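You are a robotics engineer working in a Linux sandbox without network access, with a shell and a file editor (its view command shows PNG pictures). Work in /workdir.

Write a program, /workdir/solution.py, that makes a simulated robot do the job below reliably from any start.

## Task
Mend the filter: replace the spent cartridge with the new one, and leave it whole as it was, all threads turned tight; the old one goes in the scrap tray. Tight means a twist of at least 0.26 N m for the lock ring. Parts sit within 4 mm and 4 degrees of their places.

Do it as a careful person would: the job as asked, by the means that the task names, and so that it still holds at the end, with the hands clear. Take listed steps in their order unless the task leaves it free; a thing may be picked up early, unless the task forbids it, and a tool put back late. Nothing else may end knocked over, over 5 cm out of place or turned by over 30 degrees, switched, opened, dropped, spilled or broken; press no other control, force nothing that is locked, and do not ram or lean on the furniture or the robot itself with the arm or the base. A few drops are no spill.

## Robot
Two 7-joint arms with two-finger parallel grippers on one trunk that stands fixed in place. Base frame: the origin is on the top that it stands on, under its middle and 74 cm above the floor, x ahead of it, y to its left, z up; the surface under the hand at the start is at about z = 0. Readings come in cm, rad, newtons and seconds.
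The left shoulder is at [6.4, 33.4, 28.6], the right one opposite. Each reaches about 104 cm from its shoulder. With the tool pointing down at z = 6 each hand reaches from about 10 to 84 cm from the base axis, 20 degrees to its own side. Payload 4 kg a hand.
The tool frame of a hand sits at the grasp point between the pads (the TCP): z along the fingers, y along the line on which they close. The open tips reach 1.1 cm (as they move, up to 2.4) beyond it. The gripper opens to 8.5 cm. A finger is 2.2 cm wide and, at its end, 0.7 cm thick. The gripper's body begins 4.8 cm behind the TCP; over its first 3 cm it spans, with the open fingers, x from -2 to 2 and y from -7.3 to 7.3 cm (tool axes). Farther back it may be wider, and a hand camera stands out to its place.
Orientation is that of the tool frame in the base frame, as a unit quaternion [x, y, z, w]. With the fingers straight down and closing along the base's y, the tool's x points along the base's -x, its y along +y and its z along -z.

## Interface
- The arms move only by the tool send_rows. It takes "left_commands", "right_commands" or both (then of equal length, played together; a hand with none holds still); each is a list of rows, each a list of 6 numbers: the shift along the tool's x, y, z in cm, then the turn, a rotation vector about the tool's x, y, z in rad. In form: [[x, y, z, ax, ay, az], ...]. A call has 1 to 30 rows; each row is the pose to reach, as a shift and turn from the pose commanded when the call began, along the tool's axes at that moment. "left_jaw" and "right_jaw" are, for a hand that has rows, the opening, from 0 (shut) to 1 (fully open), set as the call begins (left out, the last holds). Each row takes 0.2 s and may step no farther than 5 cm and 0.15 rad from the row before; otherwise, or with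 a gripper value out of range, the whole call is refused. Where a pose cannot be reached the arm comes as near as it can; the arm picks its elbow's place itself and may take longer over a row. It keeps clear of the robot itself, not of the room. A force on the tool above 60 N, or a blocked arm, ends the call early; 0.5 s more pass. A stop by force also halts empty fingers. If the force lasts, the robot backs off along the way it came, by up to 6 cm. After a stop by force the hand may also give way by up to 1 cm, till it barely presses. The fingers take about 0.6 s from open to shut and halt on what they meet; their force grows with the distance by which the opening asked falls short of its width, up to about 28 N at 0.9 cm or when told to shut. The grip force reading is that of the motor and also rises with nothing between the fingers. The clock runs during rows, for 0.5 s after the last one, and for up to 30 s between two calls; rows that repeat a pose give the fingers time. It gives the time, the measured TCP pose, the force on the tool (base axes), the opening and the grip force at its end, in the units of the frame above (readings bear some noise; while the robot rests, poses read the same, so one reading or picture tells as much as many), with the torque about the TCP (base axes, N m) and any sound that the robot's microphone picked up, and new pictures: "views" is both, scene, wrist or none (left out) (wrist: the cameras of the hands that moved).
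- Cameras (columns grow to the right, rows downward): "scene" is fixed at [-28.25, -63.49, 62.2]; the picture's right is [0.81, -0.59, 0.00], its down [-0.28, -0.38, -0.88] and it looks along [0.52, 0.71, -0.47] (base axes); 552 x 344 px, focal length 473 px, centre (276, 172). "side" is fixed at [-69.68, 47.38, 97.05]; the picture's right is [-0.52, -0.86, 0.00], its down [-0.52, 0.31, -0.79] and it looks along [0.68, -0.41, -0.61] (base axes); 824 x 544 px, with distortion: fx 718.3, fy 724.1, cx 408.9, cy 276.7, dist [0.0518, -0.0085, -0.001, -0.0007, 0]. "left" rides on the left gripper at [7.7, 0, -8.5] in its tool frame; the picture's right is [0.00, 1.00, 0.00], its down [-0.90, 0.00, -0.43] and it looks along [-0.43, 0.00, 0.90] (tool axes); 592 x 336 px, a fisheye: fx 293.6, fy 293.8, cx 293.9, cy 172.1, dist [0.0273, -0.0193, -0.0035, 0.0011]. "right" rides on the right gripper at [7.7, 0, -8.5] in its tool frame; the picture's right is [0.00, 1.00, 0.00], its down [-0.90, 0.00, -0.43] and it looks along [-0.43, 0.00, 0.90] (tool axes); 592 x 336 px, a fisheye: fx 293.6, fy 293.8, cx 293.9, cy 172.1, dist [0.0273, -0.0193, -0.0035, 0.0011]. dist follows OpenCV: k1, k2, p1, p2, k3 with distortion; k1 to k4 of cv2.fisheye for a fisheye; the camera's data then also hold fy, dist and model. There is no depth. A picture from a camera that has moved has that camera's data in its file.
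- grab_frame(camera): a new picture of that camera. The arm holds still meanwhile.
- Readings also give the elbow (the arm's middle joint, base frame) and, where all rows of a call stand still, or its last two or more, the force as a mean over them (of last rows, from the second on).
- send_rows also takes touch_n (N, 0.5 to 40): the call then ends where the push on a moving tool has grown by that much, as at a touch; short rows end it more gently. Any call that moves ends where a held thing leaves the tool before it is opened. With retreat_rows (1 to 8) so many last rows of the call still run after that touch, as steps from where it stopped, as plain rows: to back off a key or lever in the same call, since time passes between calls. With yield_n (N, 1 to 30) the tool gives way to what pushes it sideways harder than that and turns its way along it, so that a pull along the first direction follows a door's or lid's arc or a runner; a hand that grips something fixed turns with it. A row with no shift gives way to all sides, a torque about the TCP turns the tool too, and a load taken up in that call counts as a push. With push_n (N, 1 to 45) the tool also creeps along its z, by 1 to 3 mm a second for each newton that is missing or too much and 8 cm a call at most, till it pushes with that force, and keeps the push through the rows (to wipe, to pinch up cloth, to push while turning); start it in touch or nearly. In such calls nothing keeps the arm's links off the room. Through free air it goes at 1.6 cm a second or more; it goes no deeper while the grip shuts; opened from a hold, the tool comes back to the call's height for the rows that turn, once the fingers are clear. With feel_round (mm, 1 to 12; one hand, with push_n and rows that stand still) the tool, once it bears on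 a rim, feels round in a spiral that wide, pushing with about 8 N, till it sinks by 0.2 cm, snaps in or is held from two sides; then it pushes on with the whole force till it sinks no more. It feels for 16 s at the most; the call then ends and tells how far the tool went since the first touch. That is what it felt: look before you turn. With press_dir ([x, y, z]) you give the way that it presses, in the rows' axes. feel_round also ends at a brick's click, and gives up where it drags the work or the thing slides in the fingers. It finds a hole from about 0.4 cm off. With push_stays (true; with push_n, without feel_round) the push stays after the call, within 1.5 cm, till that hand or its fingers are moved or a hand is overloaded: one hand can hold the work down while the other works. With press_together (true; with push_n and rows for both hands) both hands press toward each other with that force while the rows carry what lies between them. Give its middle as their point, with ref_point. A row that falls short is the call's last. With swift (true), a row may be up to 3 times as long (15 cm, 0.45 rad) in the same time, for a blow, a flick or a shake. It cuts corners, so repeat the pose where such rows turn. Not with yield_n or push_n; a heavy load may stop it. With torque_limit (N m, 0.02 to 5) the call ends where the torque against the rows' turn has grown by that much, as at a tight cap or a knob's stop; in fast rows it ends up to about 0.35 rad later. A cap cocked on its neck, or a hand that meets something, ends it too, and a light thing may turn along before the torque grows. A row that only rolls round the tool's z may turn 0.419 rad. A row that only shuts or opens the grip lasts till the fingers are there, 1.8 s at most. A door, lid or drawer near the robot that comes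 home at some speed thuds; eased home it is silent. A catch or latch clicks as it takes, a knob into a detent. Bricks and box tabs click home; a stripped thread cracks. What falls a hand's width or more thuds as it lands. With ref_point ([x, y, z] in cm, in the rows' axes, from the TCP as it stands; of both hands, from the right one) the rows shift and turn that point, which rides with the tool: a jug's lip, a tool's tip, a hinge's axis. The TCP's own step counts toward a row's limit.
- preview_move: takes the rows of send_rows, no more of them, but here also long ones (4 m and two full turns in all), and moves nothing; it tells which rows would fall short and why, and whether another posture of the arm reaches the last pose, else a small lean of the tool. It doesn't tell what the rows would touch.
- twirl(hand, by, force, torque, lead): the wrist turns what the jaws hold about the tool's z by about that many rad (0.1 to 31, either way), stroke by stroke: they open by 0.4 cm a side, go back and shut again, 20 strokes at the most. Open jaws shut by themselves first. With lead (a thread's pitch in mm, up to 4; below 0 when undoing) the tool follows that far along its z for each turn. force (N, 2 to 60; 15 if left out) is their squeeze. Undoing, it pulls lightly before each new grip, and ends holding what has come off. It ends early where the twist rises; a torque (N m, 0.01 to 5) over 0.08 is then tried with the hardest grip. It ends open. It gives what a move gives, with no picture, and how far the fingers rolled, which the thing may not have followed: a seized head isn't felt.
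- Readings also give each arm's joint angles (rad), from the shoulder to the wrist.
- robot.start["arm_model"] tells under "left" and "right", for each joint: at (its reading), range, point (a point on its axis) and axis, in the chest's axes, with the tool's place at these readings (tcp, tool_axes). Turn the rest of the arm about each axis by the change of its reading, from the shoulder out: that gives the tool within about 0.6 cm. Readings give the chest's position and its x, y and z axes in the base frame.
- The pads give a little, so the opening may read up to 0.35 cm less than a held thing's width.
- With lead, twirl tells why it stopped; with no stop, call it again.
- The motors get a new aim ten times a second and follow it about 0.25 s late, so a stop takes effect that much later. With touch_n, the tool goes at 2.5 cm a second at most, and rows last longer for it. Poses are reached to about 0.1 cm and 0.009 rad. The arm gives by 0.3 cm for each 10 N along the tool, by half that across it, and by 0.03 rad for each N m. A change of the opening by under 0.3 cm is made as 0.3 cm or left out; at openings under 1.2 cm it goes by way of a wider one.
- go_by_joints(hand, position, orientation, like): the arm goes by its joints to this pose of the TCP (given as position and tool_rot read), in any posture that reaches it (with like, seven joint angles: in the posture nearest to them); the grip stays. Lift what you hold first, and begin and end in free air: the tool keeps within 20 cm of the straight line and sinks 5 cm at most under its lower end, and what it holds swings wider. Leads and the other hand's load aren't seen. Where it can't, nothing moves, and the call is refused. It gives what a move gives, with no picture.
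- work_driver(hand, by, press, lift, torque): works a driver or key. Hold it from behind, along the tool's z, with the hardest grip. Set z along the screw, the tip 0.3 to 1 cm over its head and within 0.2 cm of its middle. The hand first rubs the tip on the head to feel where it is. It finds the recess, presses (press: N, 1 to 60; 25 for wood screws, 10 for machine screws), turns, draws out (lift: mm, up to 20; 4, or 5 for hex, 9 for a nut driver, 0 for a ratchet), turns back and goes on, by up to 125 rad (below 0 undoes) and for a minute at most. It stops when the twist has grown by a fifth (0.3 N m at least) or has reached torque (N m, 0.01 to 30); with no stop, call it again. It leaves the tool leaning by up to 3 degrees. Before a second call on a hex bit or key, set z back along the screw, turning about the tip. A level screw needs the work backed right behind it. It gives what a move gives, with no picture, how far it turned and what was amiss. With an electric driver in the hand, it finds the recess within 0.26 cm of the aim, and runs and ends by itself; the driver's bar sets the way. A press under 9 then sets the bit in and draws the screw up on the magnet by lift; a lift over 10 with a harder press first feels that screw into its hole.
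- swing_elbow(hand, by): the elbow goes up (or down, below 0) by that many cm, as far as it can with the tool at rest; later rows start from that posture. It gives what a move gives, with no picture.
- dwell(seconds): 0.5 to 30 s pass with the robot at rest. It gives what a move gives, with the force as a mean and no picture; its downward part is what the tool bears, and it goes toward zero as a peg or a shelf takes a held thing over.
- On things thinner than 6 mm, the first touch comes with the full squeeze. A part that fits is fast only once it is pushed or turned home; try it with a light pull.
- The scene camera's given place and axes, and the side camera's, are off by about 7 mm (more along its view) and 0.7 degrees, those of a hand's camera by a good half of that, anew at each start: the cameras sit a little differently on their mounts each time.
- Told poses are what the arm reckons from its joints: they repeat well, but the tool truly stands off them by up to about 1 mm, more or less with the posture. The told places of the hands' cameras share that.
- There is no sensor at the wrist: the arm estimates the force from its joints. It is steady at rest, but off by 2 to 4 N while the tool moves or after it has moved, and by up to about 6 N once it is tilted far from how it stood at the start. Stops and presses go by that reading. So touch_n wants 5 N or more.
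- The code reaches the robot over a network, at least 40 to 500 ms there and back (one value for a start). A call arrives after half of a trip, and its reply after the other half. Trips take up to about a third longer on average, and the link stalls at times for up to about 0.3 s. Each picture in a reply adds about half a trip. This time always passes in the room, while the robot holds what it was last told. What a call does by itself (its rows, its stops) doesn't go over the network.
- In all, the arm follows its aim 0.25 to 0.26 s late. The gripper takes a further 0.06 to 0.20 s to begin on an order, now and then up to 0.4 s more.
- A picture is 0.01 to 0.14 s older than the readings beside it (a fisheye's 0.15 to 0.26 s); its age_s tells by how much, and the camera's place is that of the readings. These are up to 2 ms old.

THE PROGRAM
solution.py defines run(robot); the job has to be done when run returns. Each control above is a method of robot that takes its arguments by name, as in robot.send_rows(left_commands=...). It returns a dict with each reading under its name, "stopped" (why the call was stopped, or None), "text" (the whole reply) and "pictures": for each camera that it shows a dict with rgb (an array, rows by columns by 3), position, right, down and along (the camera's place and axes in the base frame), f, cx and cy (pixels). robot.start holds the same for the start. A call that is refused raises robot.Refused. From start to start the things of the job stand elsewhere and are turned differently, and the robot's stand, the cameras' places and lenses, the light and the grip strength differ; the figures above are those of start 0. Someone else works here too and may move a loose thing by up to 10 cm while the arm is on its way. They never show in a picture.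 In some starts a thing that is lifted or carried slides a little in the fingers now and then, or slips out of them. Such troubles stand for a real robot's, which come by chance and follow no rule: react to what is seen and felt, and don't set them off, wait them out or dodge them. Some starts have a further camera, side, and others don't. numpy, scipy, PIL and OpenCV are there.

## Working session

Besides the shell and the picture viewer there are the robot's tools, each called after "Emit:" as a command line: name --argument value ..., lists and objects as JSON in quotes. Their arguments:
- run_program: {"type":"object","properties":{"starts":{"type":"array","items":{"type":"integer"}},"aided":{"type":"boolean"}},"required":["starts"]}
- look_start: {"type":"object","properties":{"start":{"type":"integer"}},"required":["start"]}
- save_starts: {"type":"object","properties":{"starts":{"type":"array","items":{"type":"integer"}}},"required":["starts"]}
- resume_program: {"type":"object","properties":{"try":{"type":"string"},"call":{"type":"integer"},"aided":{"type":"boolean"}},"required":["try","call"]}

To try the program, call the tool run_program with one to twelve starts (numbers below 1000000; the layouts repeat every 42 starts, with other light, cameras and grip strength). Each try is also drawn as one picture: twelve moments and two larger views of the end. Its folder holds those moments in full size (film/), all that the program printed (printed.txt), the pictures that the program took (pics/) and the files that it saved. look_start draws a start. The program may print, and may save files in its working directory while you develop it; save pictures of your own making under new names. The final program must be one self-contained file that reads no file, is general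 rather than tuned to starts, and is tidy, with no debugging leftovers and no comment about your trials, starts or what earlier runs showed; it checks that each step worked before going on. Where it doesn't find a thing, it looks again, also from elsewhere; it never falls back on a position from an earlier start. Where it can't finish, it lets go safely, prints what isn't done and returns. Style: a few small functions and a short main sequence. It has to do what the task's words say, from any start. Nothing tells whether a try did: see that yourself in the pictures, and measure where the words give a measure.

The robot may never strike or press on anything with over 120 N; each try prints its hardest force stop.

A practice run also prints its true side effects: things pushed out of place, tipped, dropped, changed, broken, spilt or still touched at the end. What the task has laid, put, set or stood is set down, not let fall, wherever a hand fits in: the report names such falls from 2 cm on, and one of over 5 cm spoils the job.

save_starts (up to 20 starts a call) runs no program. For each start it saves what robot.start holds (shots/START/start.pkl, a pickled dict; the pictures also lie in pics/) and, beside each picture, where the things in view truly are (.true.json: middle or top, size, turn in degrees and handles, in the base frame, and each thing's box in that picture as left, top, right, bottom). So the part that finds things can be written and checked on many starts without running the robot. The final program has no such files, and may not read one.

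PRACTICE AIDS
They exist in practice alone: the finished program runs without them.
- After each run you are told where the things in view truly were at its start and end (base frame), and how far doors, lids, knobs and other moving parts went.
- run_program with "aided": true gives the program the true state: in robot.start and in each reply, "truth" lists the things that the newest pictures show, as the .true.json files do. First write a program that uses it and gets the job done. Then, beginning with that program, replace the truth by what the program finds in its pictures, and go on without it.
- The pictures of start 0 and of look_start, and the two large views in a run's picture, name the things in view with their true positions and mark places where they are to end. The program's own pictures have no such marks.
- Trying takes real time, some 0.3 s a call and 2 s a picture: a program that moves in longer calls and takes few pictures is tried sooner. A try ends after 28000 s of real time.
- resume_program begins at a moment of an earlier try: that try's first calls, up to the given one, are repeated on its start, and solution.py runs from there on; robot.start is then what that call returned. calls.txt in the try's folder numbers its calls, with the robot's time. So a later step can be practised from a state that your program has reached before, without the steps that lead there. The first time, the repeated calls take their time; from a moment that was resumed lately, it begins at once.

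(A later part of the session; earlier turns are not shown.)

View /workdir/ends079.png

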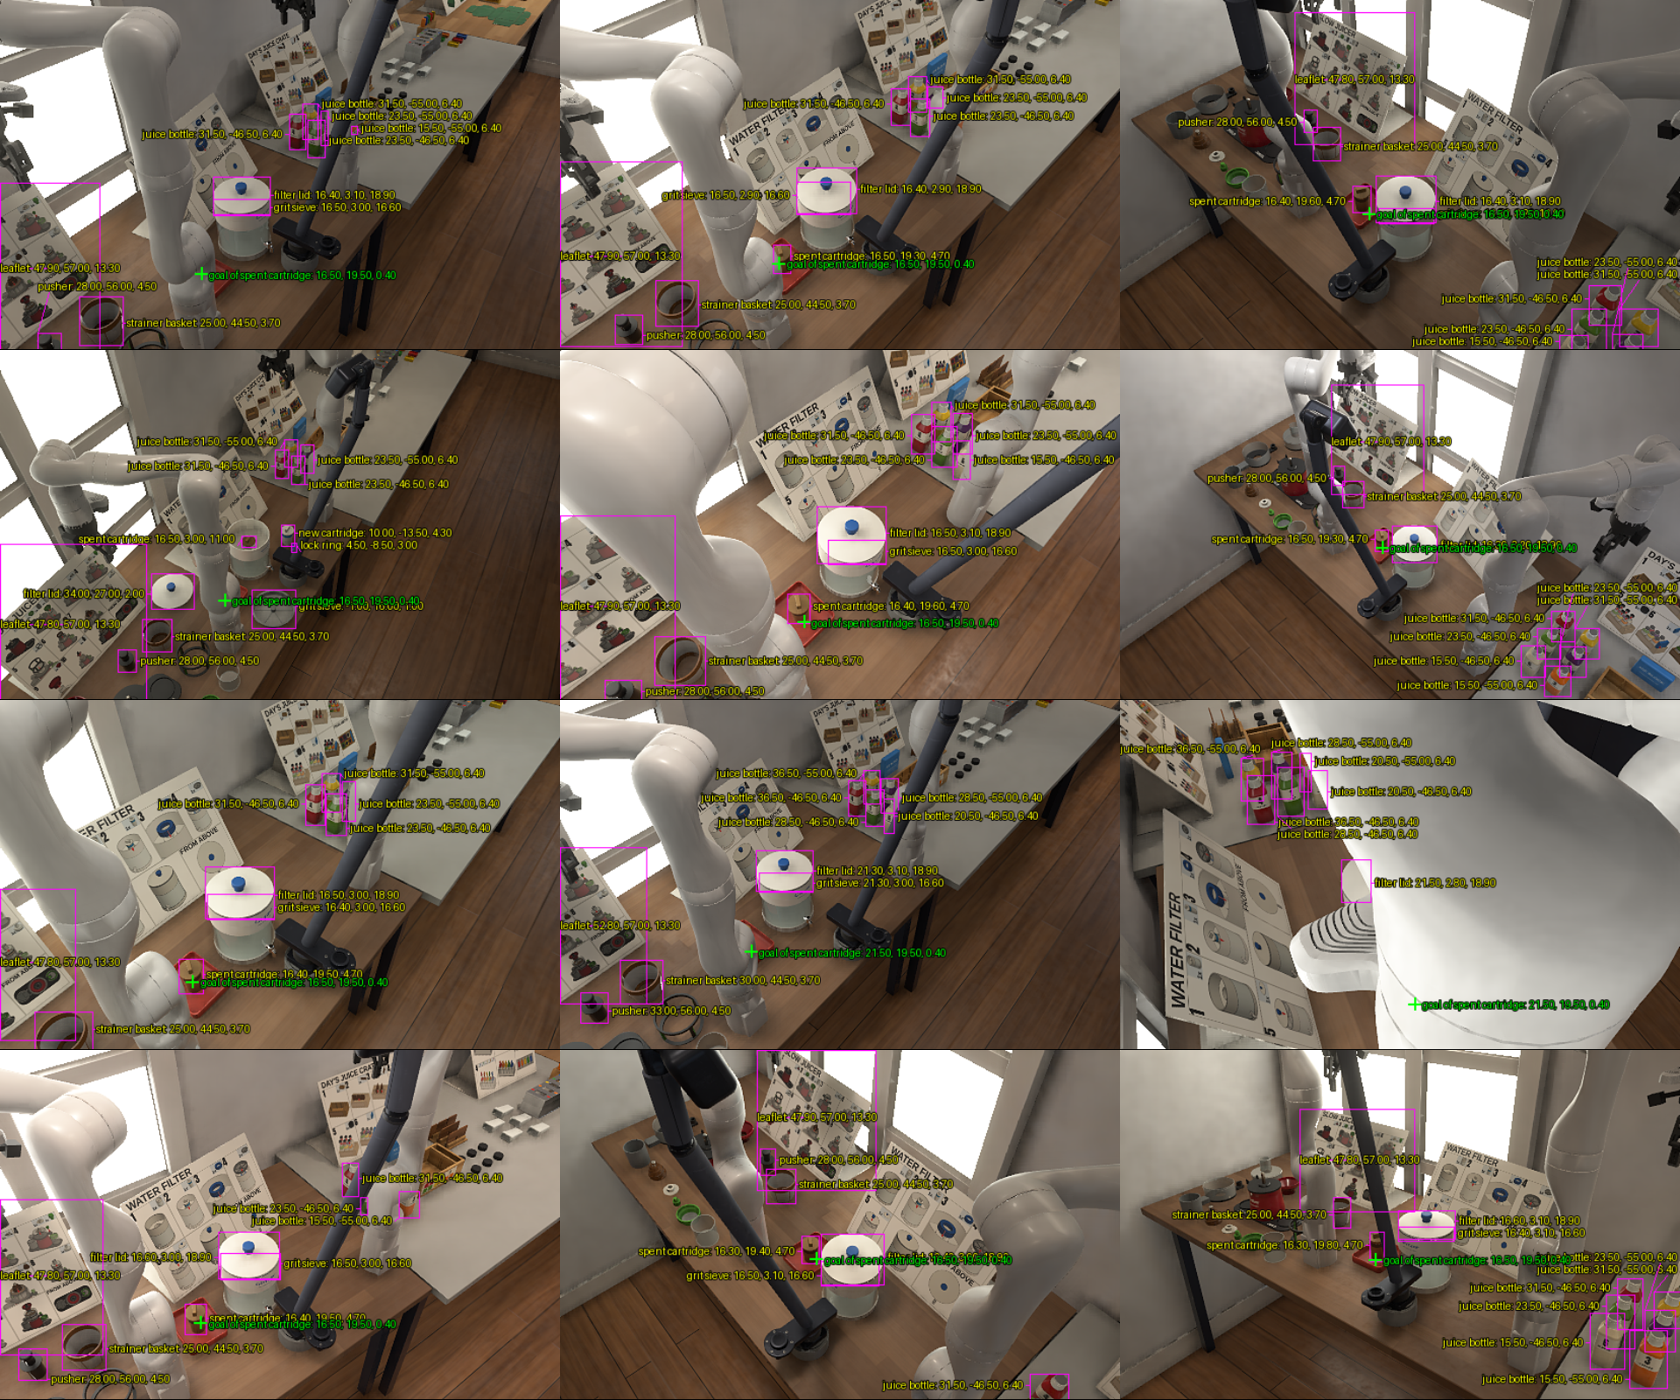

